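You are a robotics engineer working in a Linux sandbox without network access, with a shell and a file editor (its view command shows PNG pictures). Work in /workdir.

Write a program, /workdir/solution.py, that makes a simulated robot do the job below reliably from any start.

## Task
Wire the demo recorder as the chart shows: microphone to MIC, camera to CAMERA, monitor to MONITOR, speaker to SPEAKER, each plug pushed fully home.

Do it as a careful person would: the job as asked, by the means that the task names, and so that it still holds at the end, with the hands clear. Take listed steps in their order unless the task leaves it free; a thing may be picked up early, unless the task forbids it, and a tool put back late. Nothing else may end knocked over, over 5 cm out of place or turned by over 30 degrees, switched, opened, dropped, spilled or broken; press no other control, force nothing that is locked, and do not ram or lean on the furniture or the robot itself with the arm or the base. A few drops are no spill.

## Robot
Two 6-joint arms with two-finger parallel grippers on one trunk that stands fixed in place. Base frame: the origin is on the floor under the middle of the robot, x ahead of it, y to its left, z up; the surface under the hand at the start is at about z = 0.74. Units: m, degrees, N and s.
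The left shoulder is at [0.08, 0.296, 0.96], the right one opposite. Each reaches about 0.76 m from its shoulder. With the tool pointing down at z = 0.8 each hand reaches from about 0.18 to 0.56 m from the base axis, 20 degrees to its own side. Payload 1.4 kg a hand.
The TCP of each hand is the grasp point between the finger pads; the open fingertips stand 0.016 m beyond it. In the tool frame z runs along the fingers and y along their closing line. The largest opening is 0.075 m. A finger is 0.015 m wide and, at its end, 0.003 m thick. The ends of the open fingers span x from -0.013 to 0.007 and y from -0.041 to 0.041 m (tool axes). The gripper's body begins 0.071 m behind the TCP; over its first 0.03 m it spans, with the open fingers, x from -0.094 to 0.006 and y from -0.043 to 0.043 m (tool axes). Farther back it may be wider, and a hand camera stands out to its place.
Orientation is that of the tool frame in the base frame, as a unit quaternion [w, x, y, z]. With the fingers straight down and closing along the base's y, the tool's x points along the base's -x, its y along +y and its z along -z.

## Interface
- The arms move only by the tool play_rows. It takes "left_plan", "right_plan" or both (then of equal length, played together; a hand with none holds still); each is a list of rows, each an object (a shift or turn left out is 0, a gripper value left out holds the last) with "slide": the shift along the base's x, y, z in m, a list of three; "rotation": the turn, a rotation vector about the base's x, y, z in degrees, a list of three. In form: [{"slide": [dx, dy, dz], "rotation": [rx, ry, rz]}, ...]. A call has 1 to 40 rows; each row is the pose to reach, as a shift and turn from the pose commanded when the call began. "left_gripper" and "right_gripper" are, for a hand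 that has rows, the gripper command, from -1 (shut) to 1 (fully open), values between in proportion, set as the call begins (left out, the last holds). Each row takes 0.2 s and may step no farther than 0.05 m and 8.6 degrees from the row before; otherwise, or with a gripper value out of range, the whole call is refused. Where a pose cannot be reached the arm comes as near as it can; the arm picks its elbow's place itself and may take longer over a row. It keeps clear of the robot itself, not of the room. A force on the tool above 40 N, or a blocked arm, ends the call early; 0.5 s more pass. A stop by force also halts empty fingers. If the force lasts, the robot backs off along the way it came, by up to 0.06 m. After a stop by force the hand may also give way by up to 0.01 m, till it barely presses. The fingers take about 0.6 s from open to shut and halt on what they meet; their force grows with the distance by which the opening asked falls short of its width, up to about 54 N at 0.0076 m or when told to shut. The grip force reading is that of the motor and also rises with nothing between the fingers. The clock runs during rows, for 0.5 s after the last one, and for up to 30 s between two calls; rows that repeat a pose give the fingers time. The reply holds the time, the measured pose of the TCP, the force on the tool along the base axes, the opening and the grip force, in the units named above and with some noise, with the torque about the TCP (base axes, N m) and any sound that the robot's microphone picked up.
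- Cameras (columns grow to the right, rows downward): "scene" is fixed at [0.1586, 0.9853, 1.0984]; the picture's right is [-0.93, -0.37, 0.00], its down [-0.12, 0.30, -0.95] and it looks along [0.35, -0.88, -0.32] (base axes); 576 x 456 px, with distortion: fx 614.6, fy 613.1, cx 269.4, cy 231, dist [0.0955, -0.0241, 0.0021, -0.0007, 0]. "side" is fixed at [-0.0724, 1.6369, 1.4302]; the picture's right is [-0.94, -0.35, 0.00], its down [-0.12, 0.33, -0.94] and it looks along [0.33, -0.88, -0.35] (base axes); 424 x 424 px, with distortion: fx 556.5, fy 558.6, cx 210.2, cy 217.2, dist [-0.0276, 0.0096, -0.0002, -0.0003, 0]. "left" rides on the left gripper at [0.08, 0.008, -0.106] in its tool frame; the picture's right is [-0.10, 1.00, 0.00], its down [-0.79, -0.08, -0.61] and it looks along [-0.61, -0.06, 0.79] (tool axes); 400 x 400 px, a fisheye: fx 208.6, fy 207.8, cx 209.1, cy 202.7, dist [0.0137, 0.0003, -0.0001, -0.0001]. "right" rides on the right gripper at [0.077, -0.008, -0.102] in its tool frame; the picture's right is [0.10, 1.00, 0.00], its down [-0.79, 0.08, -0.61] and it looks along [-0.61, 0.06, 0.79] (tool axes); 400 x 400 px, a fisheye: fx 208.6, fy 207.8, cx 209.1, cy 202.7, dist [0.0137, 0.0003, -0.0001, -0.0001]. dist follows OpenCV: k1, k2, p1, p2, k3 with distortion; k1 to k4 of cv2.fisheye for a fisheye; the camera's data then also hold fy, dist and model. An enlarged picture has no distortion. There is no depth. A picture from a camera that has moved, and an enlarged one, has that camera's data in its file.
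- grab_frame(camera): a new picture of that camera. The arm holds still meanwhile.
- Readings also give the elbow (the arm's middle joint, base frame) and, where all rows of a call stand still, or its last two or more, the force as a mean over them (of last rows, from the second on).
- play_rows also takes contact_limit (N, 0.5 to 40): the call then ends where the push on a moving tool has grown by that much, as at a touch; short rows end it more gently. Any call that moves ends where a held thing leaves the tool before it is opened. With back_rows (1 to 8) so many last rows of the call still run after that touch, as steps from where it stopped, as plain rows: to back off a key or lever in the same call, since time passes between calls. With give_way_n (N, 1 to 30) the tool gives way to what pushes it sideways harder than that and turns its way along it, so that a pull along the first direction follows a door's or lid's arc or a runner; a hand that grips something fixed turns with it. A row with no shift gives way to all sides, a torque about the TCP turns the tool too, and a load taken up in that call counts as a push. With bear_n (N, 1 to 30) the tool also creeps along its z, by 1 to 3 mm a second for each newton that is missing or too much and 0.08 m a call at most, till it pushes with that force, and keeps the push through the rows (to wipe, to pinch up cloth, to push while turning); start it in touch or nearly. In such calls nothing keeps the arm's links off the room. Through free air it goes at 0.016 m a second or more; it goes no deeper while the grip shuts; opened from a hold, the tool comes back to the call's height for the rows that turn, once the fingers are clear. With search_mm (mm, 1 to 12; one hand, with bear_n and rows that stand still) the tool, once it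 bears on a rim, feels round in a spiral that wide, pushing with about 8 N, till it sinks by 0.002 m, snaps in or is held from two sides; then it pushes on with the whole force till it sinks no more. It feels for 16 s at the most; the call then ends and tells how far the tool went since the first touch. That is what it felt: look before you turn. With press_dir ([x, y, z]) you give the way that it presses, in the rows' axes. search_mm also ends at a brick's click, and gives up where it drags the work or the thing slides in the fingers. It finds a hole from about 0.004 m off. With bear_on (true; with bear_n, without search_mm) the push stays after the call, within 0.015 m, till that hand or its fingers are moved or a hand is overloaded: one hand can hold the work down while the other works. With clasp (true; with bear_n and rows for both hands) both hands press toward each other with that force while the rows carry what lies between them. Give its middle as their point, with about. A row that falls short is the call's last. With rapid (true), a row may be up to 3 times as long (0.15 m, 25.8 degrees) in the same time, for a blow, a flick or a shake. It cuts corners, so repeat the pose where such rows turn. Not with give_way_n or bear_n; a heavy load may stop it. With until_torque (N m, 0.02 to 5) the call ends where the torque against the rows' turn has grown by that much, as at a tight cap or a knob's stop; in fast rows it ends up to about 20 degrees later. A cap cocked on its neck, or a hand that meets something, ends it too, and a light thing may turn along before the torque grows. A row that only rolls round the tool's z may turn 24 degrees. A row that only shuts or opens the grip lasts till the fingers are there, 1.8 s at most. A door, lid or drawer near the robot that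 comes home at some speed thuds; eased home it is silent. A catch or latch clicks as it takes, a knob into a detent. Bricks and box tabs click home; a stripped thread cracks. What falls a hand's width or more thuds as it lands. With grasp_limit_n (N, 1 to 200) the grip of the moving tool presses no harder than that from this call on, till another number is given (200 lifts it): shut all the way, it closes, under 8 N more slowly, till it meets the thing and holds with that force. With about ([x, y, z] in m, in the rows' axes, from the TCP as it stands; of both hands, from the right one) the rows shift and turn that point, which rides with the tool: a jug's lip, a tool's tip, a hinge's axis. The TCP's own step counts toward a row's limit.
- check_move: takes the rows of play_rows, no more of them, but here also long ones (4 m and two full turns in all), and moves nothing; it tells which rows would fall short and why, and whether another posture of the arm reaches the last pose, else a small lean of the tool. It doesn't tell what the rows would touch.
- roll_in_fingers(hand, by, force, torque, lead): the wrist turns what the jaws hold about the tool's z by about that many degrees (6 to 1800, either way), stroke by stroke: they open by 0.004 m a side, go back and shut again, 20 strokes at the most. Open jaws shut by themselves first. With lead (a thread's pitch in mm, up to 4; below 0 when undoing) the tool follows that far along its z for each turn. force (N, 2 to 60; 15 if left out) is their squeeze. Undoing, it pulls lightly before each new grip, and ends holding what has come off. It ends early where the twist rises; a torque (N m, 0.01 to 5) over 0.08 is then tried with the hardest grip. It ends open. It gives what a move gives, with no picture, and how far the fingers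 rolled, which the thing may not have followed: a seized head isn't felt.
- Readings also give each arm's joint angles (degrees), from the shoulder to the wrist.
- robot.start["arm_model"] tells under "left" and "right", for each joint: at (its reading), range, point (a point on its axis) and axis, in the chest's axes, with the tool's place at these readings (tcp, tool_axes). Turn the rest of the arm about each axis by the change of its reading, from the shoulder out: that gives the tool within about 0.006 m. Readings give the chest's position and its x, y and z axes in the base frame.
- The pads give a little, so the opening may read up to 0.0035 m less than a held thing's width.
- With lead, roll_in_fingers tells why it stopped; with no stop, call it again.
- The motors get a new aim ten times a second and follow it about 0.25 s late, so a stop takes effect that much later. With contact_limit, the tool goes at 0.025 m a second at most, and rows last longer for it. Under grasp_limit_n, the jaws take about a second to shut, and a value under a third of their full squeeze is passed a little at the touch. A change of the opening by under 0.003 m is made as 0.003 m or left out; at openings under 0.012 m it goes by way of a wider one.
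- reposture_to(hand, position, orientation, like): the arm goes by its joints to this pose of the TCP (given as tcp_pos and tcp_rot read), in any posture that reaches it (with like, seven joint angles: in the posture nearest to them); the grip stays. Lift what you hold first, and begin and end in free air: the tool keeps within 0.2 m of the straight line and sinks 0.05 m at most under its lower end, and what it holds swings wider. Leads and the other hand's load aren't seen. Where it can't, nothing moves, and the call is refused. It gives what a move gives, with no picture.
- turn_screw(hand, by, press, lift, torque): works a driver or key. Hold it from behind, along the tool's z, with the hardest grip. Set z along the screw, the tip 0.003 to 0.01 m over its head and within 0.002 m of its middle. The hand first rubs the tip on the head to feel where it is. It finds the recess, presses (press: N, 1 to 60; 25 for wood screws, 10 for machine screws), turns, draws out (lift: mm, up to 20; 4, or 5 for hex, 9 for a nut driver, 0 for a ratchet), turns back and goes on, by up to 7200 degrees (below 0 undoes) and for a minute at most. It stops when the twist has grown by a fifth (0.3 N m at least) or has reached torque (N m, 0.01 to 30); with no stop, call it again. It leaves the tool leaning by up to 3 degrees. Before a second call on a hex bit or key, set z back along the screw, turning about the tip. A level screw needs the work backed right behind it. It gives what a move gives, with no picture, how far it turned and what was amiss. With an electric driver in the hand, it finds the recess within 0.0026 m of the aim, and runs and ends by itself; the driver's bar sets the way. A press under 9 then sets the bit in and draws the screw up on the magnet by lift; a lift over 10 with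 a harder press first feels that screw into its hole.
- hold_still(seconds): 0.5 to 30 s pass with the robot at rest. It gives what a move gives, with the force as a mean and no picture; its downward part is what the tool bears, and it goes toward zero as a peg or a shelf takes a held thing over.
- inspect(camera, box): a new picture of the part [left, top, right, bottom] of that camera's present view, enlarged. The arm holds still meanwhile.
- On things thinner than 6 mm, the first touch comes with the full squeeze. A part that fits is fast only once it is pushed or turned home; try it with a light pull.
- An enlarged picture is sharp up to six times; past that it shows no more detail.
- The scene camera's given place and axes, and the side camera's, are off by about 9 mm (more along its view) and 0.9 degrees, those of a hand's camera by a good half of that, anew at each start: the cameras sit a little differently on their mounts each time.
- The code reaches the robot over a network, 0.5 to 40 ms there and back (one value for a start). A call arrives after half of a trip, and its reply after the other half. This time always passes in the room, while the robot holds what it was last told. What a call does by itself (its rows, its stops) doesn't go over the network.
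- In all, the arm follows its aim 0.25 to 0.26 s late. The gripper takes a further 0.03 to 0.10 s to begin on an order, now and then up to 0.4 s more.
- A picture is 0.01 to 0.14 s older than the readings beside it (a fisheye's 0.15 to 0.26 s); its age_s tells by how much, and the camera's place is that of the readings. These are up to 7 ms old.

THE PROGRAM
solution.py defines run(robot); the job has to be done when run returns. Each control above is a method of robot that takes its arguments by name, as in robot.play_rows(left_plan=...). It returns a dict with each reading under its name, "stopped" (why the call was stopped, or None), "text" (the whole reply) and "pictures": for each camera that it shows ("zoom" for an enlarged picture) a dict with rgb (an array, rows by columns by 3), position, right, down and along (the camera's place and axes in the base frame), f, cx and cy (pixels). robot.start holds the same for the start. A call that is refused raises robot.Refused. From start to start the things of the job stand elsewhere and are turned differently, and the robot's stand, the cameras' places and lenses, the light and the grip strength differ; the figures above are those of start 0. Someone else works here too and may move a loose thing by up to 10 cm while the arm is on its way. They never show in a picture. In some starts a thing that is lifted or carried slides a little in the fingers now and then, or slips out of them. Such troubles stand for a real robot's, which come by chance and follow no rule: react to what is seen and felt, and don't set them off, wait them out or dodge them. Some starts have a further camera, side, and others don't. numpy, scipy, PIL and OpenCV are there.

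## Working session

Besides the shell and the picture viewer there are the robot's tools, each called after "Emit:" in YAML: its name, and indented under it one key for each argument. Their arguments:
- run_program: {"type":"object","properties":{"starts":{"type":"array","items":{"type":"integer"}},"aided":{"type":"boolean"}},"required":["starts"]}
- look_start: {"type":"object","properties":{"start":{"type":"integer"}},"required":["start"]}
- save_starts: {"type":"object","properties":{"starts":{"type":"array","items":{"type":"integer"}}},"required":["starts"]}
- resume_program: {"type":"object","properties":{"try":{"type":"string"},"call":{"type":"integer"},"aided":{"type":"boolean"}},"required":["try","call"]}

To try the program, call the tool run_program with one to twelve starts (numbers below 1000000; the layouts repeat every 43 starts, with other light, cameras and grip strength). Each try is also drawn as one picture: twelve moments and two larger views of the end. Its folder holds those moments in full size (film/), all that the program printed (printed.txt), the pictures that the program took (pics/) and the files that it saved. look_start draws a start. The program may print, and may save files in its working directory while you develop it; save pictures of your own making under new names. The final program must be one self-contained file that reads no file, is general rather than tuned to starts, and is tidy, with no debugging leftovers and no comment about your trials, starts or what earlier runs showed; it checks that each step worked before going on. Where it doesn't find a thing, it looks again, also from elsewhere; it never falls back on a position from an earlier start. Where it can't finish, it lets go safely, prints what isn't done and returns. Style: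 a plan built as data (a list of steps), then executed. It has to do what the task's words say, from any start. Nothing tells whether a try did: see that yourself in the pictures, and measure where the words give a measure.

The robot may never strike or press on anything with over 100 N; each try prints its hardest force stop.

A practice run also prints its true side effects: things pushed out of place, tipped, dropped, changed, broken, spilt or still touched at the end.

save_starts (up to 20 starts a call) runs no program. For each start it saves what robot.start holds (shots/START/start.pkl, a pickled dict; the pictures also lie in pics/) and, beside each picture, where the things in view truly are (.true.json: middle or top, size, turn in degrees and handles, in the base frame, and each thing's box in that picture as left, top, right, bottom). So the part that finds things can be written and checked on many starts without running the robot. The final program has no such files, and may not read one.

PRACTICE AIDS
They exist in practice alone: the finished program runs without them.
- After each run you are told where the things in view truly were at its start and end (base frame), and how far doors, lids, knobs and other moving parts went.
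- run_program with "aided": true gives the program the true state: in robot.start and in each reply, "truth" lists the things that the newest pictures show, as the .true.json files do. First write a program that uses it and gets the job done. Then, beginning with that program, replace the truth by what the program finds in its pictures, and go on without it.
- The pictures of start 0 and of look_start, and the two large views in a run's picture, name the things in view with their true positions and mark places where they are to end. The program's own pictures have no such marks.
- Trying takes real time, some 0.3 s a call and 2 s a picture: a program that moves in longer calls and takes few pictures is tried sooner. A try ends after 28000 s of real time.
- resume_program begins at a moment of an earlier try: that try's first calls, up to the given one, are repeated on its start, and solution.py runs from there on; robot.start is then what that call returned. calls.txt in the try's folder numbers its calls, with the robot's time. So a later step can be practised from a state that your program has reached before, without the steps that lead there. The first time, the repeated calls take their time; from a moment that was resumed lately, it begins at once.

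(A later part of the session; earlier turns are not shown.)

```bash
cd /workdir; cat src/b_panels.py src/d_plugs.py
```

```text
# ---------------------------------------------------------------- the devices and their panels

# Letter metrics in thousandths of an em: advance, left and right edge of the ink.
GLYPHS = dict(A=(722, 25, 699), C=(722, 41, 692), D=(722, 67, 680), E=(667, 67, 628), H=(722, 67, 655),
              I=(278, 67, 211), K=(722, 67, 714), M=(833, 67, 766), N=(722, 67, 655), O=(778, 41, 736),
              P=(667, 67, 633), R=(722, 67, 703), S=(667, 29, 627), T=(611, 11, 599), U=(722, 60, 661))
# Lettering, in mm: text, y and z of its middle, em size.
WORDS = (("OUT", 255, 58, 11.8), ("MICROPHONE", 254.9, 14, 8.7), ("OUT", 166, 58, 11.8), ("CAMERA", 166, 14, 12.3),
         ("MIC", 84, 58, 11.7), ("CAMERA", 28.1, 58, 10.65), ("MONITOR", -27.9, 58, 9.93),
         ("SPEAKER", -83.8, 58, 9.66), ("RECORDER", 0.15, 14, 10.48), ("IN", -165.7, 58, 12),
         ("MONITOR", -165.7, 14, 12.24), ("IN", -259.6, 58, 12), ("SPEAKER", -259.5, 14, 12.27))
# Sockets, in mm: y of the middle, width and height (equal for a round one).
SOCKETS = {"microphone": (255, 7.4, 7.4), "camera": (166, 15.2, 5.6), "MIC": (84, 7.4, 7.4),
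           "CAMERA": (28, 15.2, 5.6), "MONITOR": (-28, 15.2, 5.6), "SPEAKER": (-84, 4.5, 4.5),
           "monitor": (-166, 15.2, 5.6), "speaker": (-260, 4.5, 4.5)}
INK_STEP, INK_LEFT, INK_TOP = 0.0002, 0.32, 0.07

Sighting = namedtuple("Sighting", "point ray spread")


def draw_panels():
    """The ink on the panels as one picture, and the landmarks in it (y, z, width, height)."""
    font, marks = ImageFont.load_default(200), []
    ink = np.zeros((700, 6400), np.float32)
    for text, y, z, em in WORDS:
        y = begin = y + sum(GLYPHS[letter][0] for letter in text) * em / 2000
        top, bottom = round(700 - 10 * z - 3.45 * em), round(700 - 10 * z + 3.45 * em)
        for letter in text:
            glyph = Image.new("L", (300, 300))
            ImageDraw.Draw(glyph).text((30, 10), letter, 255, font, stroke_width=6)
            advance, first, last = np.array(GLYPHS[letter]) * em / 1000
            left, right = round(3200 - 10 * (y - first)), round(3200 - 10 * (y - last))
            ink[top:bottom, left:right] = cv2.resize(np.float32(glyph.crop(glyph.getbbox())) / 255,
                                                     (right - left, bottom - top), interpolation=cv2.INTER_AREA)
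            y -= advance
        cuts = np.linspace(begin + 1.2, y - 1.2, max(1, round((begin - y) / 22)) + 1)
        marks += [((a + b) / 2, z, a - b, 0.69 * em + 3.4) for a, b in zip(cuts, cuts[1:])]
    up, across = np.ogrid[69.95:0:-0.1, 319.95:-320:-0.1]
    up = up - SOCKET_HEIGHT * 1000
    for y, width, height in SOCKETS.values():
        ink[np.hypot(across - y, up) < width / 2 if width == height
            else (abs(across - y) < width / 2) & (abs(up) < height / 2)] = 1
        marks.append((y, SOCKET_HEIGHT * 1000, width + 8, height + 8))
    return cv2.resize(ink, None, fx=0.5, fy=0.5, interpolation=cv2.INTER_AREA), np.array(marks) / 1000


INK, MARKS = draw_panels()


@functools.lru_cache(None)
def mark_picture(index, step, blur_y, blur_z):
    y, z, width, height = MARKS[index]
    column, row = (INK_LEFT - y) / INK_STEP - 0.5, (INK_TOP - z) / INK_STEP - 0.5
    first = int(column) - 150
    soft = cv2.GaussianBlur(INK[:, first:first + 300], (0, 0), sigmaX=blur_y, sigmaY=blur_z)
    wide, high = int(width / 2 / step), int(height / 2 / step)
    rows, columns = np.mgrid[-high:high + 1, -wide:wide + 1] * step / INK_STEP
    return -cv2.remap(soft, np.float32(columns + column - first), np.float32(rows + row), cv2.INTER_LINEAR)


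def match_marks(view, radius, hidden):
    """For each landmark in view: its place, the pixel's size there, and a map of how well it fits nearby."""
    grey = view.rgb.mean(2)
    for index, (y, z, _, _) in enumerate(MARKS):
        point = np.array([0, y, z])
        if view.frame[0, 3] > -0.02 or not view.sees(point, 6):
            continue
        pixels = view.project(point + [[0, 0, 0], [0, 0.001, 0], [0, 0, 0.001]])
        grain = 0.001 / np.linalg.norm(pixels[1:] - pixels[0], axis=1)
        if grain.max() > 0.0035 or hidden[int(pixels[0, 1]), int(pixels[0, 0])]:
            continue
        step = INK_STEP if grain.min() < 0.0004 and radius < 0.005 else 0.0005
        wanted = mark_picture(index, step, *np.maximum(1, np.round(0.8 * grain / INK_STEP)))
        high, wide = np.array(wanted.shape) // 2 + int(radius / step)
        down, right = np.mgrid[-high:high + 1, -wide:wide + 1] * step
        seen = view.sample(point - np.dstack([0 * down, right, down]), grey)
        yield point, grain.min(), step, cv2.matchTemplate(seen, wanted, cv2.TM_CCOEFF_NORMED)


def best_shift(scores, step):
    """Height and place (as a shift on the panel) of a score map's peak; no height if it lies on the rim."""
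    row, column = np.unravel_index(scores.argmax(), scores.shape)
    middle = len(scores) // 2
    if max(abs(row - middle), abs(column - middle)) == middle:
        return 0, np.zeros(3)
    fine = [(a - c) / (2 * (a - 2 * b + c) - 1e-9)
            for a, b, c in (scores[row, column - 1:column + 2], scores[row - 1:row + 2, column])]
    return scores[row, column], -step * np.array([0, column - middle + fine[0], row - middle + fine[1]])


def sight_marks(view, radius, hidden):
    found = []
    for point, grain, step, scores in match_marks(view, radius, hidden):
        score, shift = best_shift(scores, step)
        if score > 0.74:
            local = view.local(point + shift)
            found.append(Sighting(point, unit(local), np.hypot(0.00012, 0.17 * grain) / np.linalg.norm(local)))
    return found


def common_shift(view, radius, hidden):
    """The shift on the panel that most landmarks agree on, with the strength of that agreement."""
    votes = np.zeros((2 * int(radius / 0.0005) + 1,) * 2, np.float32)
    for point, _, step, scores in match_marks(view, radius, hidden):
        aside = abs(point[1] - view.frame[1, 3])
        slack = 2 * int((0.001 + 0.05 * aside) / step) + 1
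        votes += cv2.dilate(np.clip(scores - 0.45, 0, 1) ** 2, np.ones((slack, slack))) / (1 + (aside / 0.15) ** 2)
    return best_shift(cv2.GaussianBlur(votes, (0, 0), 1.5), 0.0005)


def sighting_errors(camera, sightings):
    points, rays, spreads = (np.array(part) for part in zip(*sightings))
    return (unit(apply(inverse(camera), points)) - rays) / spreads[:, None]


def guess_rows(views):
    """Likely poses of the row frame in the base frame, best first, from the recorder's blue top and red key."""
    step, half = 0.005, 36
    x, y = np.mgrid[-0.15:0.85:step, -0.8:0.8:step]
    plane = np.dstack([x, y, np.full_like(x, BENCH_HEIGHT + 0.069)])
    layers = []
    for view in views:
        red, green, blue = np.log(cv2.GaussianBlur(view.rgb, (0, 0), 0.8) + 12).transpose(2, 0, 1)
        shown = view.sees(plane)
        layers.append([shown * view.sample(plane, np.float32(np.clip(tint, 0, 1)))
                       for tint in ((blue - red - 0.15) / 0.25, (red - np.maximum(green, blue) - 0.45) / 0.3)])
    offsets = np.dstack(np.mgrid[-half:half + 1, -half:half + 1] * step)
    guesses = []
    for heading in range(-75, 76, 3):
        ahead, aside = (offsets @ level(0, 0, 0, heading)[:2, :2] - (0.055, 0)).transpose(2, 0, 1)
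        top = (abs(ahead) < 0.055) & (abs(aside) < 0.115)
        rim = (abs(ahead) < 0.085) & (abs(aside) < 0.15) & ~top
        key = np.uint8((abs(ahead) < 0.015) & (abs(aside + 0.06) < 0.015))
        shape = np.float32(top / top.sum() - rim / rim.sum())
        score = sum(cv2.dilate(np.float32(np.maximum(0, cv2.filter2D(np.float32(blue), -1, shape))
                                          * (1 + cv2.dilate(np.float32(red), key).clip(0))), np.ones((3, 3)))
                    for blue, red in layers)
        score = cv2.GaussianBlur(score, (0, 0), 1.5)
        facing = x * np.cos(heading * DEG) + y * np.sin(heading * DEG)
        score *= (facing > 0.3) & (np.hypot(x, y) < 0.62)
        best = np.unravel_index(score.argmax(), score.shape)
        guesses.append((score[best], x[best], y[best], heading))
    rows = []
    for score, *place, heading in sorted(guesses, reverse=True):
        row = level(*place, BENCH_HEIGHT, heading)
        if score > 0.15 and all(np.linalg.norm(gap(row, other) * [1, 1, 1, 0, 0, 0.2]) > 0.04 for other in rows):
            rows.append(row)
    return rows[:4]


# ---------------------------------------------------------------- the plugs and how they are seen

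# A plug's frame sits in the middle of its body, x toward the pin. Sections are (width, height).
Lead = namedtuple("Lead", "colour body pin pin_length")
RED = Lead("red", (0.0147, 0.0147), (0.0063, 0.0063), 0.030)
GREY = Lead("grey", (0.021, 0.012), (0.014, 0.0045), 0.009)
BLACK = Lead("black", (0.021, 0.012), (0.014, 0.0045), 0.009)
GREEN = Lead("green", (0.012, 0.012), (0.0035, 0.0035), 0.014)
BODY_END, RELIEF_END = 0.016, -0.026
EDGE_KERNEL = np.float32([[1, 2, 3, 4, 5, 0, -5, -4, -3, -2, -1]]) / 15


def ring(x, width, height):
    """Points round a cross-section: a circle, or a rectangle with rounded corners."""
    angle = np.arange(24) * 15 * DEG + 7.5 * DEG
    round_part = np.c_[np.cos(angle), np.sin(angle)]
    radius = width / 2 if width == height else 0.0016
    return np.c_[np.full(24, x), np.sign(round_part) * (np.array([width, height]) / 2 - radius) + radius * round_part]


def plug_solids(lead):
    """Body, strain relief and pin, as convex solids."""
    tip, blunt = BODY_END + lead.pin_length, np.array(lead.pin) - 0.4 * lead.pin[1]
    edge = 0.0003 if lead.body[0] == lead.body[1] else 0.0011
    return (np.vstack([ring(end * (BODY_END - inset), *(np.array(lead.body) - 2 * (edge - inset)))
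                       for end in (1, -1) for inset in (0, edge)]),
            np.vstack([ring(RELIEF_END, 0.0055, 0.0055), ring(-BODY_END, 0.008, 0.008)]),
            np.vstack([ring(BODY_END, *lead.pin), ring(tip - 0.3 * lead.pin[1], *lead.pin), ring(tip, *blunt)]))


def ramp(values, low, high):
    return np.float32(np.clip((values - low) / (high - low), 0, 1))


def tones_of(view):
    return np.log(cv2.GaussianBlur(view.rgb, (0, 0), 1.0 if view.model is None else 0.5) + 10)


def likeness(view, lead, hidden):
    """Per pixel, from 0 to 1: how much it looks like this lead's plastic, and how little like the bench."""
    tones = tones_of(view)
    free = tones[~hidden & (view.rgb.sum(2) > 150)][::7]
    warmth = np.where(abs(free[:, 0] - free[:, 1] - 0.12) < 0.22, free[:, 0] - free[:, 2], -1)
    wood = np.median(free[warmth >= np.percentile(warmth, 75) - 0.08], axis=0)
    red, green, blue = (tones - wood).transpose(2, 0, 1)
    neutral = ramp(blue - red, 0.06, 0.26)
    plain = ramp(abs(red - green), 0.5, 0.3)
    plastic = {"red": ramp(red - green + 0.7 * np.maximum(blue - green, 0), 0.12, 0.42),
               "green": ramp(green - red, 0.15, 0.45),
               "grey": neutral * plain * ramp(green, -0.95, -0.7),
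               "black": ramp(red, -0.55, -1.0) * plain}[lead.colour]
    return plastic, np.max([plastic, neutral, ramp(red, -0.55, -0.9)], axis=0)


def outline(view, solids, plug, hidden):
    """Points of the plug (in its frame) on its silhouette, their outward normals in the picture, and their solids."""
    shapes = [np.float32(view.project(apply(plug, solid))) for solid in solids]
    hulls = [cv2.convexHull(shape, returnPoints=False)[:, 0] for shape in shapes]
    spacing = 0.0012 * view.focal[0] / np.linalg.norm(view.local(plug[:3, 3]))
    found = []
    for part, (solid, shape, hull) in enumerate(zip(solids, shapes, hulls)):
        closed = np.r_[hull, hull[0]]
        run = np.r_[0, np.cumsum(np.linalg.norm(np.diff(shape[closed], axis=0), axis=1))]
        for place in np.arange(spacing / 2, run[-1], spacing):
            edge = np.searchsorted(run, place) - 1
            share = (place - run[edge]) / (run[edge + 1] - run[edge])
            first, second = closed[edge:edge + 2]
            pixel = shape[first] + share * (shape[second] - shape[first])
            normal = unit((shape[second] - shape[first])[::-1] * (1, -1))
            normal *= np.sign(normal @ (pixel - shape.mean(0)))
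            beyond = pixel + 0.7 * spacing * normal
            if not (0 <= beyond.min() and (beyond < view.size - 1).all()) or hidden[int(beyond[1]), int(beyond[0])]:
                continue
            if all(cv2.pointPolygonTest(shapes[other][hulls[other]], beyond.tolist(), False) < 0
                   for other in range(len(solids)) if other != part):
                found.append((solid[first] + share * (solid[second] - solid[first]), normal, part))
    return [np.array(column) for column in zip(*found)] if len(found) > 8 else None


def fit_plug(view, lead, guess, spread, hidden, reaches=(0.005, 0.003, 0.0015, 0.001)):
    """Fits a plug's silhouette to a picture: its pose, and the share of the silhouette that was found there."""
    images, solids = (*likeness(view, lead, hidden), tones_of(view)), plug_solids(lead)
    step = 0.0002 * view.focal[0] / np.linalg.norm(view.local(guess[:3, 3]))
    state, agreed, prior = np.zeros(7), 0, np.diag(np.r_[spread, step] ** 2)
    for reach in reaches:
        edge = outline(view, solids, guess @ pose(state[:3], state[3:6]), hidden)
        if edge is None:
            return guess, 0
        points, normals, parts = edge

        def pixels(trial):
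            return view.project(apply(guess @ pose(trial[:3], trial[3:6]), points)) + trial[6] * normals

        offsets = np.arange(-int(reach / 0.0002) - 5, int(reach / 0.0002) + 6) * step
        lines = np.float32(pixels(state)[:, None] + offsets[:, None] * normals[:, None])
        plastic, foreign, tones = (cv2.filter2D(cv2.remap(image, lines[..., 0], lines[..., 1], cv2.INTER_LINEAR,
                                                          borderMode=cv2.BORDER_REPLICATE), -1, EDGE_KERNEL)[:, 5:-5]
                                   for image in images)
        contrast = np.abs(tones).max(2)
        drops = 0.65 * np.where(parts[:, None] == 2, foreign, plastic) + 0.55 * contrast / (contrast + 0.15)
        offsets = offsets[5:-5]
        best = (drops * (1 - 0.3 * (offsets / offsets[-1]) ** 2)).argmax(1)
        near = np.maximum(drops, 0) ** 2 * (abs(offsets - offsets[best][:, None]) < 2.5 * step) + 1e-9
        seen = pixels(state) + (near @ offsets / near.sum(1))[:, None] * normals
        weight = ramp(drops.max(1), 0.12, 0.5) * np.where(parts == 2, 0.6, 1)

        def errors(trial):
            return ((pixels(trial) - seen) * normals).sum(1) / (1.5 * step)

        state = fit(lambda trial: errors(trial) * weight, np.zeros(7), prior, state, 2.0, 4)[0]
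        agreed = np.mean(((abs(errors(state)) < 2.2) * (weight > 0.25))[parts < 2]) if (parts < 2).any() else 0
    return guess @ pose(state[:3], state[3:6]), agreed


def spot_plugs(view, lead, hidden):
    """Likely poses of this lead's plugs on the bench, with their scores, best first."""
    step, half = 0.001, 30
    x, y = np.mgrid[-0.22:0.22:step, -0.22:0.22:step]
    plane = np.dstack([x + view.frame[0, 3], y + view.frame[1, 3], np.full_like(x, lead.body[1] / 2)])
    steep = unit(view.frame[:3, 3] - plane)[..., 2] > 0.5
    shown = np.float32(view.sees(plane) & steep & (view.sample(plane, np.float32(hidden)) == 0))
    plastic, foreign = (view.sample(plane, image) * shown for image in likeness(view, lead, hidden))
    foreign = np.maximum(0.4 * (1 - shown), 0.5 * (foreign + plastic))
    offsets = np.dstack(np.mgrid[-half:half + 1, -half:half + 1] * step)
    scores = []
    for heading in range(0, 360, 10):
        ahead, aside = (offsets @ level(0, 0, 0, heading)[:2, :2]).transpose(2, 0, 1)
        aside = abs(aside) - lead.body[0] / 2
        body = (abs(ahead) < BODY_END) & (aside < 0)
        relief = (ahead < -BODY_END) & (ahead > RELIEF_END - 0.003) & (aside < 0.003 - lead.body[0] / 2)
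        around = (abs(ahead) < 0.027) & (aside < 0.009) & (aside > 0.003)
        around |= (abs(abs(ahead) - 0.023) < 0.004) & (aside > 0.006 - lead.body[0] / 2) & (aside < 0.003) & (ahead < 0)
        around |= (abs(ahead - (0.028 if lead is GREY else 0.023)) < 0.004) & (aside < 0.003)
        scores.append(cv2.filter2D(plastic, -1, np.float32(0.85 * body / body.sum() + 0.15 * relief / relief.sum()))
                      - cv2.filter2D(foreign, -1, np.float32(around / around.sum())))
    best, turn, found = np.max(scores, axis=0), np.argmax(scores, axis=0), []
    while best.max() > 0.4 and len(found) < 4:
        at = np.unravel_index(best.argmax(), best.shape)
        found.append((best[at], level(*plane[at], 10 * turn[at])))
        best[np.linalg.norm(plane - plane[at], axis=2) < 0.022] = 0
    return found
```

```bash
cd /workdir; cat src/e_job.py src/z_run.py dev/trace.py dev/k.py dev/v.py tools/build.sh
```

```text
# ---------------------------------------------------------------- the job

# One plug to put in: the hand, the lead and the socket. The first plug of a lead is laid down at `stage` (y) to be
# taken from behind, and then draws the lead along the line `track` (x), so that the second plug comes to lie there.
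Step = namedtuple("Step", "hand lead socket stage track", defaults=(None, None))
PLAN = [Step("left", RED, "MIC", 0.22, -0.12), Step("left", RED, "microphone"),
        Step("left", GREY, "CAMERA", 0.32, -0.14), Step("left", GREY, "camera"),
        Step("right", BLACK, "MONITOR", -0.2, -0.12), Step("right", BLACK, "monitor"),
        Step("right", GREEN, "SPEAKER", -0.26, -0.12), Step("right", GREEN, "speaker")]

ON_BENCH = (0.005, 0.005, 0.0005, DEG, DEG, 10 * DEG)
IN_FINGERS = (0.002, 0.0004, 0.001, DEG, 4 * DEG, DEG)
PINCH = -0.006
FINGER_ENDS = apply(TOOL_IN_GRIP, corners((-0.0055, 0.0065), (-0.008, 0.008), (0.0155,)))


def socket_pose(name):
    return level(0, SOCKETS[name][0] / 1000, SOCKET_HEIGHT, 0)


def tip_of(lead):
    return pose((BODY_END + lead.pin_length, 0, 0))


def raised(grip, height):
    return pose((0, 0, height)) @ grip


def on_bench(grip):
    """The same pose at the height where the fingertips touch the bench."""
    return raised(grip, -apply(grip, FINGER_ENDS)[:, 2].min())


class Wiring:
    """The state of the job, and the skills that its steps are made of."""

    def __init__(self, robot):
        self.readings, self.obstacles = dict(robot.start), list(FIXTURES)
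        self.arms = {name: Arm(robot, self.readings, name, self.obstacles) for name in ("left", "right")}
        self.robot, self.row, self.ready = robot, None, set()
        self.last_seen, self.done = {}, []

    # -- getting the bearings

    def find_devices(self, arm):
        """Looks at the panels from a safe distance until their lettering is recognised."""
        views = [View(picture) for name, picture in self.readings["pictures"].items() if name != "side"]
        for attempt in range(8):
            rows = [self.row] if self.row is not None and attempt < 4 else guess_rows(views)
            if not rows:
                views = [View(self.robot.grab_frame(camera=name)["pictures"][name]) for name in ("scene", *self.arms)]
                continue
            arm.row = rows[attempt // 3 % len(rows)]
            try:
                arm.travel(grip_pose(-0.13, arm.side * (0.13, 0.03, 0.22)[attempt % 3], 0.17, 0, 4))
            except Trouble:
                continue
            view = arm.look()
            if arm.register([view], 0.08, 8):
                self.row = arm.tool_read @ GRIP_IN_TOOL @ inverse(arm.grip)
                return
            view.frame = view.read
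            views.append(view)
        raise Trouble("the devices were not found")

    def calibrate(self, arm):
        """Teaches the arm where its camera and its fingertips truly are."""
        self.find_devices(arm)
        side, tips, sights = arm.side, False, 0
        for x, y, z, heading, pitch in ((-0.1, 0.05, 0.12, 0, 0), (-0.11, 0.2, 0.08, 0, -32), (-0.1, 0.26, 0.12, 0, 0),
                                        (-0.12, 0.3, 0.08, -40, 0), (-0.12, 0.1, 0.08, 45, 0),
                                        (-0.09, 0.1, 0.07, 0, -32), (-0.09, 0.17, 0.05, 0, 0)):
            try:
                arm.travel(grip_pose(x, side * y, z, side * heading, pitch))
            except Trouble:
                continue
            sights += arm.register([arm.look()], 0.03)
            tips = tips or pitch < 0 and arm.calibrate_fingertips()
        if sights < 3 or not tips:
            raise Trouble(f"the {arm.name} arm could not get its bearings")
        self.ready.add(arm.name)

    # -- finding a plug

    def masked(self, arm, view, margin=0.002):
        """Mask of what the hand, the devices and the seated plugs cover in a picture."""
        boxes = [np.array(box) + (-0.003, 0.003) for box in self.obstacles]
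        parts = [corners(xs, ys, zs) for xs, span, zs in boxes
                 for cuts in [np.linspace(*span, 1 + int(np.ptp(span) / 0.08 + 1))] for ys in zip(cuts, cuts[1:])]
        return arm.hidden(view, margin) | view.cover(parts)

    def plugs_in_sight(self, arm, lead):
        """The poses of this lead's loose plugs that the hand's camera sees from where it is."""
        view = arm.look()
        if arm.register([view]):
            pass
        found = []
        for _, guess in spot_plugs(view, lead, self.masked(arm, view)):
            if all(np.linalg.norm(gap(guess, plug)[:3]) > 0.04 for plug in found) and len(found) < 2:
                close = arm.zoom(guess[:3, 3], 0.05)
                hidden = self.masked(arm, close)
                plug, agreed = max((fit_plug(close, lead, guess @ level(0, 0, 0, flip), ON_BENCH, hidden)
                                    for flip in (0, 180)), key=lambda result: result[1])
                if agreed > 0.62:
                    found.append(plug)
        return found

    def look_down(self, arm, x, y, height):
        """Brings the camera over a place on the bench, as nearly as the arm can."""
        for back, heading, pitch in [(back, heading, pitch) for back in (-0.02, 0.03, -0.07, 0.08, 0.13)
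                                     for heading in (0, 35 * arm.side) for pitch in (-32, -17)]:
            grip = level(x, y, height, heading) @ grip_pose(-back, 0, 0, 0, pitch)
            if arm.reach(grip, spare=0.005) is not None and arm.clearance(grip, FULL_OPENING) > 0.025:
                return arm.travel(grip, opening=FULL_OPENING)
        raise Trouble("no view of that place")

    def find_plug(self, arm, step):
        """The loose plug of the lead that lies nearest to the front of its socket."""
        side, target = arm.side, socket_pose(step.socket)[1, 3]
        first = step.stage is not None
        usual = (-0.04, 0.39 * side) if first else (-0.12, target + 0.06 * side)
        places = [self.last_seen.get(step.lead, usual), usual, (-0.1, 0.27 * side), (-0.08, 0.47 * side),
                  (-0.1, 0.1 * side), (0.08, 0.42 * side), (-0.1, -0.05 * side), (-0.15, 0.36 * side)]
        spare = None
        for count, place in enumerate(places):
            try:
                self.look_down(arm, *place, 0.1 if count < 2 else 0.14)
            except Trouble:
                continue
            for plug in sorted(self.plugs_in_sight(arm, step.lead),
                               key=lambda plug: np.hypot(plug[0, 3] + 0.25, 0.5 * (plug[1, 3] - target))):
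                if not first or plug[0, 3] < 0.03 or abs(heading_of(plug)) > 90:
                    self.last_seen[step.lead] = plug[:2, 3]
                    return plug
                spare = plug
        if spare is None:
            raise Trouble(f"no loose {step.lead.colour} plug was found")
        return spare

    # -- taking and laying down

    def choose_grasp(self, arm, lead, plug, flips, pitches, rolls=(0,)):
        """A free and reachable pose of the grip on a lying plug, or None."""
        for roll, skew, flip, pitch in [(roll, skew, flip, pitch) for roll in rolls for skew in (0, 7, -7, 14, -14, 21, -21)
                                        for flip in flips for pitch in pitches]:
            x, y, _ = apply(plug, (0 if flip else PINCH, 0, 0))
            grip = on_bench(grip_pose(x, y, 0, heading_of(plug) + flip + skew, pitch, roll))
            if (all(arm.clearance(raised(grip, height), self.span(lead)) > 0.004 for height in (0, 0.04, 0.07))
                    and all(arm.reach(raised(grip, height), spare=0.006) is not None for height in (0, 0.07))):
                return grip
        return None

    @staticmethod
    def span(lead):
        return lead.body[0] + 0.016

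    @staticmethod
    def holds(arm, lead):
        return abs(arm.opening + 0.0008 - lead.body[0]) < 0.0025

    def take(self, arm, lead, plug, grip):
        """Picks a plug up from the bench; its pose in the grip."""
        arm.travel(raised(grip, 0.03), opening=self.span(lead))
        arm.register([arm.look()])
        view = arm.zoom(plug[:3, 3], 0.04)
        seen, agreed = fit_plug(view, lead, plug, np.array(ON_BENCH) * 0.4, arm.hidden(view, 0.001))
        if agreed < 0.35:
            raise Trouble("the plug is no longer there")
        if agreed > 0.6:
            grip, plug = pose(gap(seen, plug)[:3] * (1, 1, 0)) @ grip, seen
        arm.go(raised(grip, 0.012), raised(grip, -0.002), stride=0.01, touching=True)
        if gap(arm.grip, grip)[2] > 0.003:
            raise Trouble("something lies under the fingers")
        arm.set_opening(0)
        grip = on_bench(arm.grip)
        ahead = (plug[:2, 3] - grip[:2, 3]) @ unit(grip[:2, 0])
        flip = 180 * (plug[:2, 0] @ grip[:2, 0] < 0)
        held = inverse(grip) @ level(*grip[:2, 3], lead.body[1] / 2, heading_of(grip)) @ level(ahead, 0, 0, flip)
        arm.go(raised(grip, 0.035))
        if not self.holds(arm, lead):
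            raise Trouble("the fingers did not get the plug")
        return held

    def lay_down(self, arm, lead):
        """Lowers the hand to the bench where it is, lets go and rises."""
        grip = on_bench(arm.grip)
        arm.go(raised(grip, 0.012), raised(grip, 0.001), stride=0.015, touching=True)
        arm.set_opening(self.span(lead) + 0.008)
        self.last_seen[lead] = grip[:2, 3]
        arm.go(raised(grip, 0.06))

    def turn_round(self, arm, step, plug):
        """Lays a plug where and so that it can be taken from behind."""
        grip = self.choose_grasp(arm, step.lead, plug, (180, 0), (-24, -32, -12, 0, 10), (0, 15, -15))
        if grip is None:
            raise Trouble(f"the {step.lead.colour} plug is out of reach")
        flip = 180 * (plug[:2, 0] @ grip[:2, 0] < 0)
        pitch, roll = arm.numbers(grip)[4:]
        side = arm.side
        if step.stage is not None:
            stop, wanted = (-0.135, step.stage), -50 * side
            via = (-0.14, side * max(side * plug[1, 3], side * step.stage + 0.1))
        else:
            stop, wanted = (-0.11, side * np.clip(side * plug[1, 3], 0.22, 0.27)), 40 * side
            via = stop
        ahead = arm.azimuth(stop)
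        turn = wrap(wanted + flip - ahead)
        for share in np.arange(1, 0, -0.04):
            goal = raised(on_bench(grip_pose(*stop, 0, ahead + share * turn, pitch, roll)), 0.03)
            if arm.reach(goal, spare=0.008) is not None and arm.clearance(goal, 0.04) > 0.01:
                break
        self.take(arm, step.lead, plug, grip)
        halfway = (arm.numbers(goal)[3] + arm.numbers(grip)[3]) / 2
        arm.go(grip_pose(*via, 0.05, halfway, min(pitch, -20)), goal)
        self.lay_down(arm, step.lead)

    # -- putting a plug in

    def carry(self, arm, step, held):
        """Brings the held plug before its socket; a first plug draws the lead after it, along the bench."""
        socket, side = socket_pose(step.socket), arm.side
        front = socket @ pose((-0.04, 0, 0)) @ inverse(held @ tip_of(step.lead))
        if step.stage is not None:
            start, end = arm.grip[1, 3], socket[1, 3]
            heading = side * max(-95, side * arm.azimuth((step.track, start)) - 100)
            arm.go(grip_pose(step.track, start - 0.03 * side, 0.15, heading, -10),
                   grip_pose(step.track, end, 0.15, -95 * side, -10),
                   grip_pose(front[0, 3], end, 0.1, -30 * side, -10), front)
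        else:
            arm.travel(front)

    def check_hold(self, arm, lead, held):
        """The plug's pose in the grip as the camera sees it now."""
        if not self.holds(arm, lead):
            raise Trouble("the plug has slipped out")
        view = arm.zoom(apply(arm.grip @ held, (0.004, 0, 0)), 0.03)
        plug, agreed = fit_plug(view, lead, arm.grip @ held, IN_FINGERS, arm.hidden(view, 0.0005),
                                (0.003, 0.002, 0.001, 0.001))
        return held

    def push(self, arm, tip, places, forces):
        """Leads the plug's tip through these places, level, and pushes it on with these forces."""
        strain, path = arm.strain((arm.grip @ tip)[:3, 3], np.array([1.0, 0, 0])), [arm.joints]
        for place in places:
            path.append(arm.joints_for(pose(place) @ inverse(tip), path[-1])[0])
        arm.follow([aim + force * strain for aim, force in zip(arm.led(path[1:]), forces)])

    def push_on(self, arm, tip, force):
        self.push(arm, tip, [(arm.grip @ tip)[:3, 3] + (0.0015, 0, 0)] * 2, [force - 1.5, force])

    def relax(self, arm):
        arm.follow(np.linspace(arm.aim, arm.joints, 5)[1:])
        arm.lead = np.zeros(6)

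    def depth(self, arm, tip):
        """How far the plug's tip is beyond the panel."""
        grip = arm.grip_under_load()
        if grip is None:
            raise Trouble("the panel is out of sight")
        return (grip @ tip)[0, 3]

    def insert(self, arm, step, held):
        """Finds the socket with the plug's tip and pushes the plug home."""
        socket, lead = socket_pose(step.socket), step.lead
        arm.register([arm.look()], 0.007)
        held = self.check_hold(arm, lead, held)
        tip, centre = held @ tip_of(lead), socket[:3, 3]
        for distance in (0.014, 0.004):
            arm.go(socket @ pose((-distance, 0, 0)) @ inverse(tip), stride=0.008)
            arm.register([arm.look()])
        self.check_hold(arm, lead, held)
        arm.heard_snap = False
        self.push(arm, tip, [centre + (x, 0, 0) for x in (-0.002, 0, 0.001, 0.001)], [0, 0, 1.5, 3])
        touch = self.depth(arm, tip)
        for radius in (0, 0.005, 0.008):
            if radius:
                share = np.linspace(0, 1, 38)
                spiral = radius * share[:, None] * np.c_[0 * share, np.cos(24 * share), np.sin(24 * share)]
                self.push(arm, tip, centre + (touch + 0.001, 0, 0) + spiral, [3] * 38)
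            for force in (6, 10):
                if not arm.heard_snap:
                    self.push_on(arm, tip, force)
            if arm.heard_snap or self.depth(arm, tip) > min(touch + 0.001, 0.004):
                break
        else:
            self.relax(arm)
            raise Trouble("the plug did not find the socket")
        force = 10
        try:
            while not arm.heard_snap and force < 28:
                before = (arm.grip @ tip)[0, 3]
                self.push_on(arm, tip, force + 3)
                force += 3 * ((arm.grip @ tip)[0, 3] - before < 0.004)
            self.relax(arm)
        except Trouble:
            pass
        self.depth(arm, tip)
        if not arm.heard_snap:
            raise Trouble("the plug did not snap home")

    def let_go(self, arm, step):
        arm.set_opening(self.span(step.lead))
        arm.aim = arm.joints
        arm.go(pose((-0.02, 0, 0.05)) @ arm.grip)
        y = socket_pose(step.socket)[1, 3]
        self.obstacles.append(((-0.05, 0), (y - 0.011, y + 0.011), (0.03, 0.048)))
        self.last_seen.pop(step.lead, None)

    def recover(self, arm, step):
        """After a mishap: lays down what the hand holds and lifts the hand."""
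        if 0.004 < arm.opening and arm.reading("finger_force") > 20:
            x, y = arm.grip[:2, 3]
            if x > -0.08 and abs(y) < 0.3:
                arm.go(pose((-0.085 - x, 0, 0)) @ arm.grip)
            self.lay_down(arm, step.lead)
        else:
            arm.go(raised(arm.grip, max(0.005, 0.07 - arm.grip[2, 3])), opening=self.span(step.lead))

    def connect(self, step):
        """Carries out one step of the plan, beginning it anew after a mishap."""
        arm, trouble = self.arms[step.hand], Trouble("the plug could not be turned round")
        if arm.name not in self.ready:
            for other in self.ready:
                self.park(self.arms[other])
            self.calibrate(arm)
        for _ in range(6):
            try:
                plug = self.find_plug(arm, step)
                grip = self.choose_grasp(arm, step.lead, plug, (0,), (0, 5, -3))
                if grip is None:
                    self.turn_round(arm, step, plug)
                    continue
                held = self.take(arm, step.lead, plug, grip)
                self.carry(arm, step, held)
                self.insert(arm, step, held)
                self.let_go(arm, step)
                return
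            except Trouble as mishap:
                trouble = mishap
                self.recover(arm, step)
        raise trouble

    def park(self, arm):
        arm.travel(grip_pose(-0.1, 0.4 * arm.side, 0.18, 0, -25), opening=FULL_OPENING)


def run(robot):
    job = Wiring(robot)
    for step in PLAN:
        try:
            job.connect(step)
            job.done.append(step)
        except Trouble as trouble:
            print(f"Not done: {step.lead.colour} plug in {step.socket}: {trouble}")
            break
    for name in job.ready:
        job.park(job.arms[name])


# ======================= development tracing (not part of the final program)
import pickle, time, os, traceback, functools as _ft
np.set_printoptions(suppress=True, linewidth=200, precision=1)
_LOG = open('trace.txt', 'w'); KEEP = []; _R = {}
def say(*a): print('%4d' % len(_R['r'].log), *a, file=_LOG, flush=True)
def show(T): return 'None' if T is None else '(%.1f %.1f %.1f | %.1f %.1f %.1f)' % (*T[:3, 3] * 1000, *Rotation.from_matrix(T[:3, :3]).as_euler('ZYX', degrees=True))
def g6(d): return d * [1e3, 1e3, 1e3, 57.3, 57.3, 57.3]
class Recorder:
    def __init__(self, robot, offset=0):
        self._r = robot; self.start = robot.start; self.Refused = robot.Refused; self.log = [None] * offset
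    def __getattr__(self, name):
        f = getattr(self._r, name)
        def call(**k):
            r = f(**k); self.log.append((name, k, {a: b for a, b in r.items() if a != 'pictures'}))
            odd = [l for l in r.get('text', '').split('\n') if l and not l.startswith(('clock', 'left_', 'right_', 'chest')) and 'joints allow' not in l and not l.startswith('stops so far')]
            if odd and name not in ('grab_frame', 'inspect', 'check_move'): say('   [%s]' % name, ' | '.join(odd))
            return r
        return call
def keep(tag, view, **k):
    d = dict(view.__dict__); d['rgb'] = cv2.imencode('.jpg', np.uint8(view.rgb), [cv2.IMWRITE_JPEG_QUALITY, 97, cv2.IMWRITE_JPEG_SAMPLING_FACTOR, cv2.IMWRITE_JPEG_SAMPLING_FACTOR_444])[1]
    if 'hidden' in k: k['hidden'] = np.packbits(k['hidden'])
    KEEP.append(dict(tag=tag, call=len(_R['r'].log), view=d, **k)); return len(KEEP) - 1
def wrap_(owner, name, after=None, before=None):
    f = owner[name] if isinstance(owner, dict) else getattr(owner, name)
    @_ft.wraps(f)
    def g(*a, **k):
        _R.setdefault('stack', []).append(name)
        try:
            c = before(*a, **k) if before else None
            r = f(*a, **k)
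            if after: after(r, c, *a, **k)
            return r
        except Trouble as t:
            if not getattr(t, 'said', 0): say('!!', '/'.join(_R['stack']), t); t.said = 1
            raise
        finally: _R['stack'].pop()
    if isinstance(owner, dict): owner[name] = g
    else: setattr(owner, name, g)
def caller(): return _R['stack'][-2] if len(_R['stack']) > 1 else ''
def _fit(r, c, view, lead, guess, spread, hidden, *a, **k):
    i = keep(caller(), view, P=r[0], guess=guess, lead=lead.colour, hidden=hidden, spread=spread)
    say('  fit#%d' % i, caller(), show(r[0]), 'q %.2f' % r[1], 'rel', show(inverse(guess) @ r[0]))
def _spot(r, c, view, lead, hidden):
    i = keep('spot', view, P=r[0][1] if r else None, lead=lead.colour, hidden=hidden); say('  spot#%d' % i, [('%.2f' % s, '%.0f %.0f %.0f' % (*P[:2, 3] * 1000, heading_of(P))) for s, P in r])
def _reg(r, c, arm, views, *a, **k):
    d = g6(gap(arm.grip, c))
    if not r or caller() in ('find_devices', 'calibrate'): say('  reg#%d' % keep('reg', views[0], hidden=arm.hidden(views[0], 0.0)), caller(), r, d)
    elif caller() == 'insert': say('  reg', d, show(arm.grip))
def scene(tag='scene'):
    keep(tag, View(_R['r'].grab_frame(camera='scene')['pictures']['scene']))
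def snap(job, name):
    d = dict(job.__dict__); d.pop('robot'); d['calls'] = len(_R['r'].log)
    d['arms'] = {n: {k: (dict(v.__dict__) if k == 'chain' else v) for k, v in a.__dict__.items() if k != 'robot'} for n, a in job.arms.items()}
    d['done'] = [s.socket for s in job.done]; d['last_seen'] = {k.colour: v for k, v in job.last_seen.items()}
    pickle.dump(d, open(f'snap_{name}.pkl', 'wb'))
def restore(job, path):
    d = pickle.load(open(path, 'rb')); _R['r'].log = [None] * d.pop('calls')
    for n, v in d['arms'].items():
        c = Chain.__new__(Chain); c.__dict__.update(v['chain']); v['chain'] = c
        a = Arm.__new__(Arm); a.__dict__.update(v); a.robot = _R['r']; d['arms'][n] = a
    d['done'] = [s for s in PLAN if s.socket in d['done']]; d['last_seen'] = {s.lead: d['last_seen'][s.lead.colour] for s in PLAN if s.lead.colour in d['last_seen']}
    job.__dict__.update(d); job.robot = _R['r']
G = globals()
wrap_(G, 'fit_plug', _fit); wrap_(G, 'spot_plugs', _spot)
wrap_(G, 'guess_rows', lambda r, c, v: say('  rows', [show(x) for x in r]))
wrap_(Arm, 'register', _reg, lambda arm, *a, **k: arm.grip)
wrap_(Arm, 'calibrate_fingertips', lambda r, c, arm: say('  tips', r, g6(arm.state[MOUNT])))
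for n in ('go', 'travel', 'grip_under_load'): wrap_(Arm, n)
for n in ('find_devices', 'plugs_in_sight', 'look_down', 'check_hold', 'insert', 'carry', 'lay_down', 'let_go', 'park'): wrap_(Wiring, n)
wrap_(Wiring, 'calibrate', lambda r, c, job, arm: (say('calibrated', arm.name, 'row', show(job.row)), snap(job, 'cal_' + arm.name)))
wrap_(Wiring, 'connect', lambda r, c, job, step: say('DONE', step.socket), lambda job, step: (say('== step', step.socket), snap(job, step.socket)))
wrap_(Wiring, 'find_plug', lambda r, c, *a: say(' plug', show(r)))
wrap_(Wiring, 'take', lambda r, c, job, arm, lead, plug, grip: say(' took at', show(grip), 'held', show(r), 'w %.1f' % (arm.opening * 1000)))
wrap_(Wiring, 'turn_round', lambda r, c, job, arm, *a: say(' laid', show(arm.grip)))
wrap_(Wiring, 'recover', None, lambda job, arm, step: (say(' recover w %.1f' % (arm.opening * 1000)), keep('recover', arm.look())))
wrap_(Wiring, 'push', lambda r, c, job, arm, tip, places, forces: say('  push', len(places), forces[-1], show(arm.grip @ tip), arm.reading('mean force')))
wrap_(Wiring, 'depth', lambda r, c, *a: say('  depth %.1f' % (r * 1000)))
RESUME = globals().get('RESUME')
_init = Wiring.__init__
def _new(self, robot):
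    if RESUME: restore(self, RESUME); PLAN[:] = [s for s in PLAN if s not in self.done]
    else: _init(self, robot)
    _R['job'] = self
Wiring.__init__ = _new
_run = run
def run(robot):
    _R['r'] = robot = Recorder(robot); t0 = time.time()
    try: _run(robot)
    except Exception: traceback.print_exc(file=_LOG); raise
    finally:
        say('real %.0f s cpu %.0f s' % (time.time() - t0, time.process_time()))
        pickle.dump(KEEP, open('keep.pkl', 'wb')); pickle.dump(robot.log, open('log.pkl', 'wb'))
import sys, pickle; sys.path[:0]=['/workdir/dev','/workdir/tools']
import numpy as np, cv2
from lib import *
from montage import montage
np.set_printoptions(suppress=True, linewidth=170, precision=2)
def load(run):
    import glob
    run=glob.glob(f'/workdir/runs/{run}*')[0].split('/')[-1]
    K=pickle.load(open(f'/workdir/runs/{run}/keep.pkl','rb'))
    for k in K:
        v=View.__new__(View); v.__dict__.update(k['view']); v.rgb=np.float32(v.rgb if v.rgb.ndim==3 else cv2.imdecode(v.rgb,1)); k['v']=v
        if 'hidden' in k: k['hidden']=np.unpackbits(k['hidden'])[:160000].reshape(400,400)>0
    return K
def bgr(v): return np.ascontiguousarray(np.uint8(np.clip(v.rgb if hasattr(v,'rgb') else v,0,255))[...,::-1])
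def draw_plug(im,v,lead,P,col=(255,255,0)):
    for s in plug_solids(lead):
        h=cv2.convexHull(np.int32(v.project(apply(P,s))*16)); cv2.polylines(im,[h],True,col,1,cv2.LINE_AA,shift=4)
    return im
def hid(k,margin=0.002):
    v=k['v']; tool=v.frame@inverse(k['mount'])
    return v.cover(apply(tool,s) for s in hand_solids(k['opening'],margin))
def show(T): return '(%.1f %.1f %.1f | %.1f %.1f %.1f)' % (*T[:3, 3] * 1000, *Rotation.from_matrix(T[:3, :3]).as_euler('ZYX', degrees=True))
# v.py run [tags or indices...] : montage of kept pictures with fitted plugs
from k import *
L={'red':RED,'grey':GREY,'black':BLACK,'green':GREEN}
K=load(sys.argv[1]); sel=sys.argv[4:]; ims=[]; lab=[]
def want(i,k):
    for s in sel:
        if '-' in s and s[0].isdigit():
            a,b=s.split('-')
            if int(a)<=i<=int(b): return True
        elif s==k['tag'] or s==str(i): return True
    return not sel
for i,k in enumerate(K):
    if not want(i,k): continue
    im=bgr(k['v'])
    if k.get('P') is not None:
        o=draw_plug(im.copy(),k['v'],L[k['lead']],k['P']); im=cv2.addWeighted(im,0.5,o,0.5,0)
    ims.append(cv2.resize(im,None,fx=400/im.shape[1],fy=400/im.shape[1],interpolation=cv2.INTER_AREA) if k['tag'] in('scene','side') else im[::-1,::-1]); lab.append(f"{i} {k['tag']}")
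montage(ims,int(sys.argv[2]),'/workdir/out/m1.png',float(sys.argv[3]),lab); print(len(K),len(ims))
#!/bin/bash
# build.sh [extra files]: concatenate src parts (+ extras) into solution.py and dev/lib.py
cd /workdir; cat src/[a-y]_*.py > dev/lib.py; cat dev/lib.py "$@" > solution.py; python3 -c "import ast;ast.parse(open('solution.py').read())"
```

```bash
cd /workdir; cat runs/019_start0/trace.txt | cut -c1-220; cat runs/019_start0/printed.txt | tail -20; ls runs/019_start0
```

```text
   0 == step MIC
   0   rows ['(425.0 25.0 740.0 | 0.0 0.0 0.0)', '(415.0 10.0 740.0 | 12.0 0.0 0.0)', '(430.0 40.0 740.0 | -12.0 0.0 0.0)', '(415.0 0.0 740.0 | 24.0 0.0 0.0)']
   2   reg#0 find_devices True [-14.8 -53.2  -4.1  -1.2  -0.4   1.5]
   4   reg#1 calibrate True [-1.6 -2.6  2.3 -0.2  0.  -0.1]
   6   reg#2 calibrate True [-6.3 -3.   4.9 -0.8  0.3  1. ]
   8   tips True [ 1.6  1.1  7.8 -0.5 -0.  -0. ]
  10   reg#3 calibrate True [ 1.3  0.2  0.4 -0.2  0.  -0.1]
  12   reg#4 calibrate True [-0.2 -1.2  0.3  0.   0.3  0.1]
  14   reg#5 calibrate True [-0.7  0.9 -0.4 -0.   0.   0. ]
  16   reg#6 calibrate True [ 0.8 -0.  -0.5 -0.1 -0.1  0.1]
  18   reg#7 calibrate True [ 0.6 -0.7 -0.2 -0.1 -0.2 -0.1]
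  18 calibrated left row (441.4 74.2 746.8 | -1.5 -0.3 0.7)
  20   spot#8 [('0.87', '-64 354 170'), ('0.57', '-42 352 0')]
  21   fit#9 plugs_in_sight (-63.2 353.0 7.0 | 176.4 2.1 0.6) q 0.98 rel (-0.5 0.8 -0.3 | 6.4 2.1 0.6)
  21   fit#10 plugs_in_sight (-63.3 353.1 7.1 | -4.3 -0.2 -0.5) q 0.84 rel (0.4 -0.7 -0.3 | 5.7 -0.2 -0.5)
  21  plug (-63.2 353.0 7.0 | 176.4 2.1 0.6)
  24   fit#11 take (-62.9 351.2 7.2 | 176.0 2.4 0.6) q 0.95 rel (-0.4 1.8 0.1 | -0.3 0.3 -0.0)
  27  took at (-63.2 353.0 4.4 | -3.6 24.0 0.0) held (0.1 0.0 3.4 | -179.9 24.7 0.1) w 13.6
  31  laid (-132.0 222.0 65.8 | 118.9 23.2 0.9)
  33   spot#12 [('0.95', '-138 220 -90'), ('0.94', '-20 398 30'), ('0.72', '-40 387 -150'), ('0.59', '-140 242 100')]
  34   fit#13 plugs_in_sight (-137.5 221.3 7.7 | -87.5 2.1 -0.1) q 0.98 rel (-1.4 0.4 0.4 | 2.5 2.1 -0.1)
  34   fit#14 plugs_in_sight (-137.4 221.2 7.3 | 92.2 0.1 0.0) q 0.91 rel (1.4 -0.5 -0.0 | 2.2 0.1 0.0)
  35   fit#15 plugs_in_sight (-23.9 396.7 7.6 | 30.0 -0.3 -0.1) q 0.96 rel (-4.2 1.0 0.2 | 0.0 -0.3 -0.1)
  35   fit#16 plugs_in_sight (-23.7 396.9 7.5 | -149.6 0.5 -0.0) q 0.86 rel (3.8 -1.1 0.2 | 0.4 0.5 -0.0)
  35  plug (-137.5 221.3 7.7 | -87.5 2.1 -0.1)
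  38   fit#17 take (-137.2 221.8 7.8 | -88.2 1.4 -0.1) q 0.91 rel (-0.5 0.3 0.1 | -0.7 -0.7 0.0)
  41  took at (-137.7 227.3 6.4 | -87.5 0.0 0.0) held (5.5 -0.0 0.9 | -0.0 -0.3 0.4) w 13.4
  43   reg [ 1.3  1.1  0.3  0.  -0.1  0. ] (-91.5 85.4 38.6 | -0.1 0.4 0.4)
  44   fit#18 check_hold (-84.4 85.3 39.6 | -0.3 -1.2 0.6) q 0.86 rel (1.6 -0.0 0.1 | -0.2 -1.3 -0.1)
  46   reg [-0.6 -1.7  0.1  0.  -0.  -0.2] (-65.7 79.5 38.7 | -0.6 0.3 -0.7)
  48   reg [ 0.1 -0.1  0.   0.   0.  -0. ] (-56.1 83.5 40.8 | 0.1 0.4 -0.5)
  49   fit#19 check_hold (-49.7 83.3 42.3 | 0.1 -0.5 -0.1) q 0.81 rel (0.8 -0.2 0.6 | 0.0 -0.6 -0.0)
  50   push 4 3 (-0.0 85.4 40.0 | 0.1 0.1 0.1) [-9.   1.4  2.7]
  51   depth -1.5
  52   push 2 6 (1.2 86.0 40.9 | -0.0 -0.2 0.3) [-11.9   1.9   3.4]
  53   push 2 10 (11.2 86.5 46.5 | 0.5 -1.9 -0.3) [-14.7   1.7   1.9]
  54   depth -0.9
  56   push 38 3 (9.9 84.9 44.5 | 0.3 -2.5 -0.4) [-0.5 -2.6  1.6]
  57   push 2 6 (11.8 86.1 44.6 | 0.2 -0.5 0.3) [-11.4   1.4   0.2]
  58   push 2 10 (16.7 86.9 44.5 | 0.1 -0.5 -0.1) [-13.1   1.1  -0.6]
  59   depth 13.7
  60   push 2 13 (18.8 87.5 44.7 | 0.2 -0.8 0.0) [-18.9   1.5   0.7]
  61   push 2 16 (22.6 87.7 45.2 | 0.3 -0.8 -0.3) [-21.3   2.   -0.1]
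  62    [play_rows] heard: snap
  62   push 2 19 (33.3 87.9 46.2 | 0.3 -1.7 -0.6) [-19.5   1.7  -2.6]
  64   depth 27.4
  66 DONE MIC
  66 == step microphone
  68   spot#20 [('0.96', '-124 251 90'), ('0.58', '-123 229 -90')]
  69   fit#21 plugs_in_sight (-122.8 250.7 7.2 | 88.5 0.4 0.2) q 0.98 rel (0.2 -1.1 -0.1 | -1.5 0.4 0.2)
  69   fit#22 plugs_in_sight (-122.8 250.9 7.4 | -91.3 1.0 0.0) q 0.87 rel (-0.4 1.1 0.0 | -1.3 1.0 0.0)
  69  plug (-122.8 250.7 7.2 | 88.5 0.4 0.2)
  72   fit#23 take (-123.7 249.2 7.3 | 88.4 -0.1 0.2) q 0.92 rel (-1.5 0.9 0.1 | -0.0 -0.6 -0.0)
  75  took at (-122.9 244.7 6.4 | 88.5 0.0 0.0) held (5.9 -0.0 0.8 | 0.0 0.3 0.7) w 13.3
  77   reg [ 1.  -0.1  0.2  0.1  0.  -0.2] (-92.4 253.0 38.8 | -0.8 0.2 -1.3)
  78   fit#24 check_hold (-85.2 252.7 39.8 | -0.4 -1.3 -0.6) q 0.81 rel (1.3 -0.2 0.2 | 0.4 -1.8 -0.0)
  80   reg [-0.2  1.6 -0.2 -0.1  0.1  0.1] (-64.7 257.4 39.9 | 0.7 -0.5 -0.7)
  82   reg [ 0.3 -0.   0.2  0.   0.   0.1] (-55.9 255.6 38.9 | 0.2 -0.1 -0.7)
  83   fit#25 check_hold (-49.0 255.7 40.1 | 0.7 -1.5 -0.1) q 0.81 rel (1.0 0.1 0.4 | 0.5 -1.6 -0.1)
  84   push 4 3 (2.6 254.1 41.7 | -0.1 -0.4 -0.1) [-5.9 -0.  -0.3]
  85   depth 0.8
  86   push 2 6 (7.8 254.0 42.5 | -0.3 -0.7 -0.0) [-6.5 -0.1 -2.6]
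  87   push 2 10 (13.6 253.9 45.2 | -0.2 -1.2 0.1) [-14.    0.3  -0.7]
  88   depth 9.5
  89   push 2 13 (15.7 253.8 45.1 | -0.2 -0.8 -0.0) [-19.4   1.2  -0.5]
  90   push 2 16 (16.5 253.9 45.3 | -0.2 -0.6 0.1) [-23.9   0.4   0.9]
  91   push 2 19 (17.5 253.5 46.0 | -0.3 -0.6 0.1) [-26.2   0.6   0.5]
  92   push 2 22 (18.6 253.6 46.3 | -0.4 -0.6 0.0) [-30.2   0.6   0.5]
  93    [play_rows] stopped in row 4 (left hand): the arm was blocked; the commanded pose is now the measured one
  93 !! connect/insert/push the left arm was stopped: stopped in row 4 (left hand): the arm was blocked; the commanded pose is now the measured one
  94   depth 11.9
  94 !! connect/insert the plug did not snap home
  94  recover w 13.9
  96    [play_rows] stopped in row 5 (left hand): the force on the tool passed its limit at 41 N (the readings are from after the stop); the commanded pose is now the measured one
  96 !! connect/recover/go the left arm was stopped: stopped in row 5 (left hand): the force on the tool passed its limit at 41 N (the readings are from after the stop); the commanded pose is now the measured one
  97 real 197 s cpu 10 s
Not done: red plug in microphone: the left arm was stopped: stopped in row 5 (left hand): the force on the tool passed its limit at 41 N (the readings are from after the stop); the commanded pose is now the measured one
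calls.txt
film
film.png
keep.pkl
log.pkl
pics
printed.txt
snap_MIC.pkl
snap_cal_left.pkl
snap_microphone.pkl
solution.py
trace.txt
```

```bash
cd /workdir/dev; python3 v.py 019 3 1.0 18 19 24 25 26; ls ../runs/019_start0/pics | tail -12; cat ../runs/019_start0/calls.txt | tail -18 | cut -c1-200
```

```text
27 5
100_left.json
100_left.png
101_zoom.json
101_zoom.png
103_left.json
103_left.png
107_left.json
107_left.png
114_left.json
114_left.png
115_left.json
115_left.png
80 132.3 s grab_frame
81 134.1 s play_rows
82 134.1 s grab_frame
83 134.1 s inspect
84 135.9 s play_rows
85 135.9 s grab_frame
86 137.4 s play_rows
87 138.7 s play_rows
88 138.7 s grab_frame
89 140.1 s play_rows
90 141.5 s play_rows
91 142.8 s play_rows
92 144.1 s play_rows
93 145.3 s play_rows
94 145.3 s grab_frame
95 145.5 s grab_frame
96 147.3 s play_rows
97 150.7 s play_rows
```

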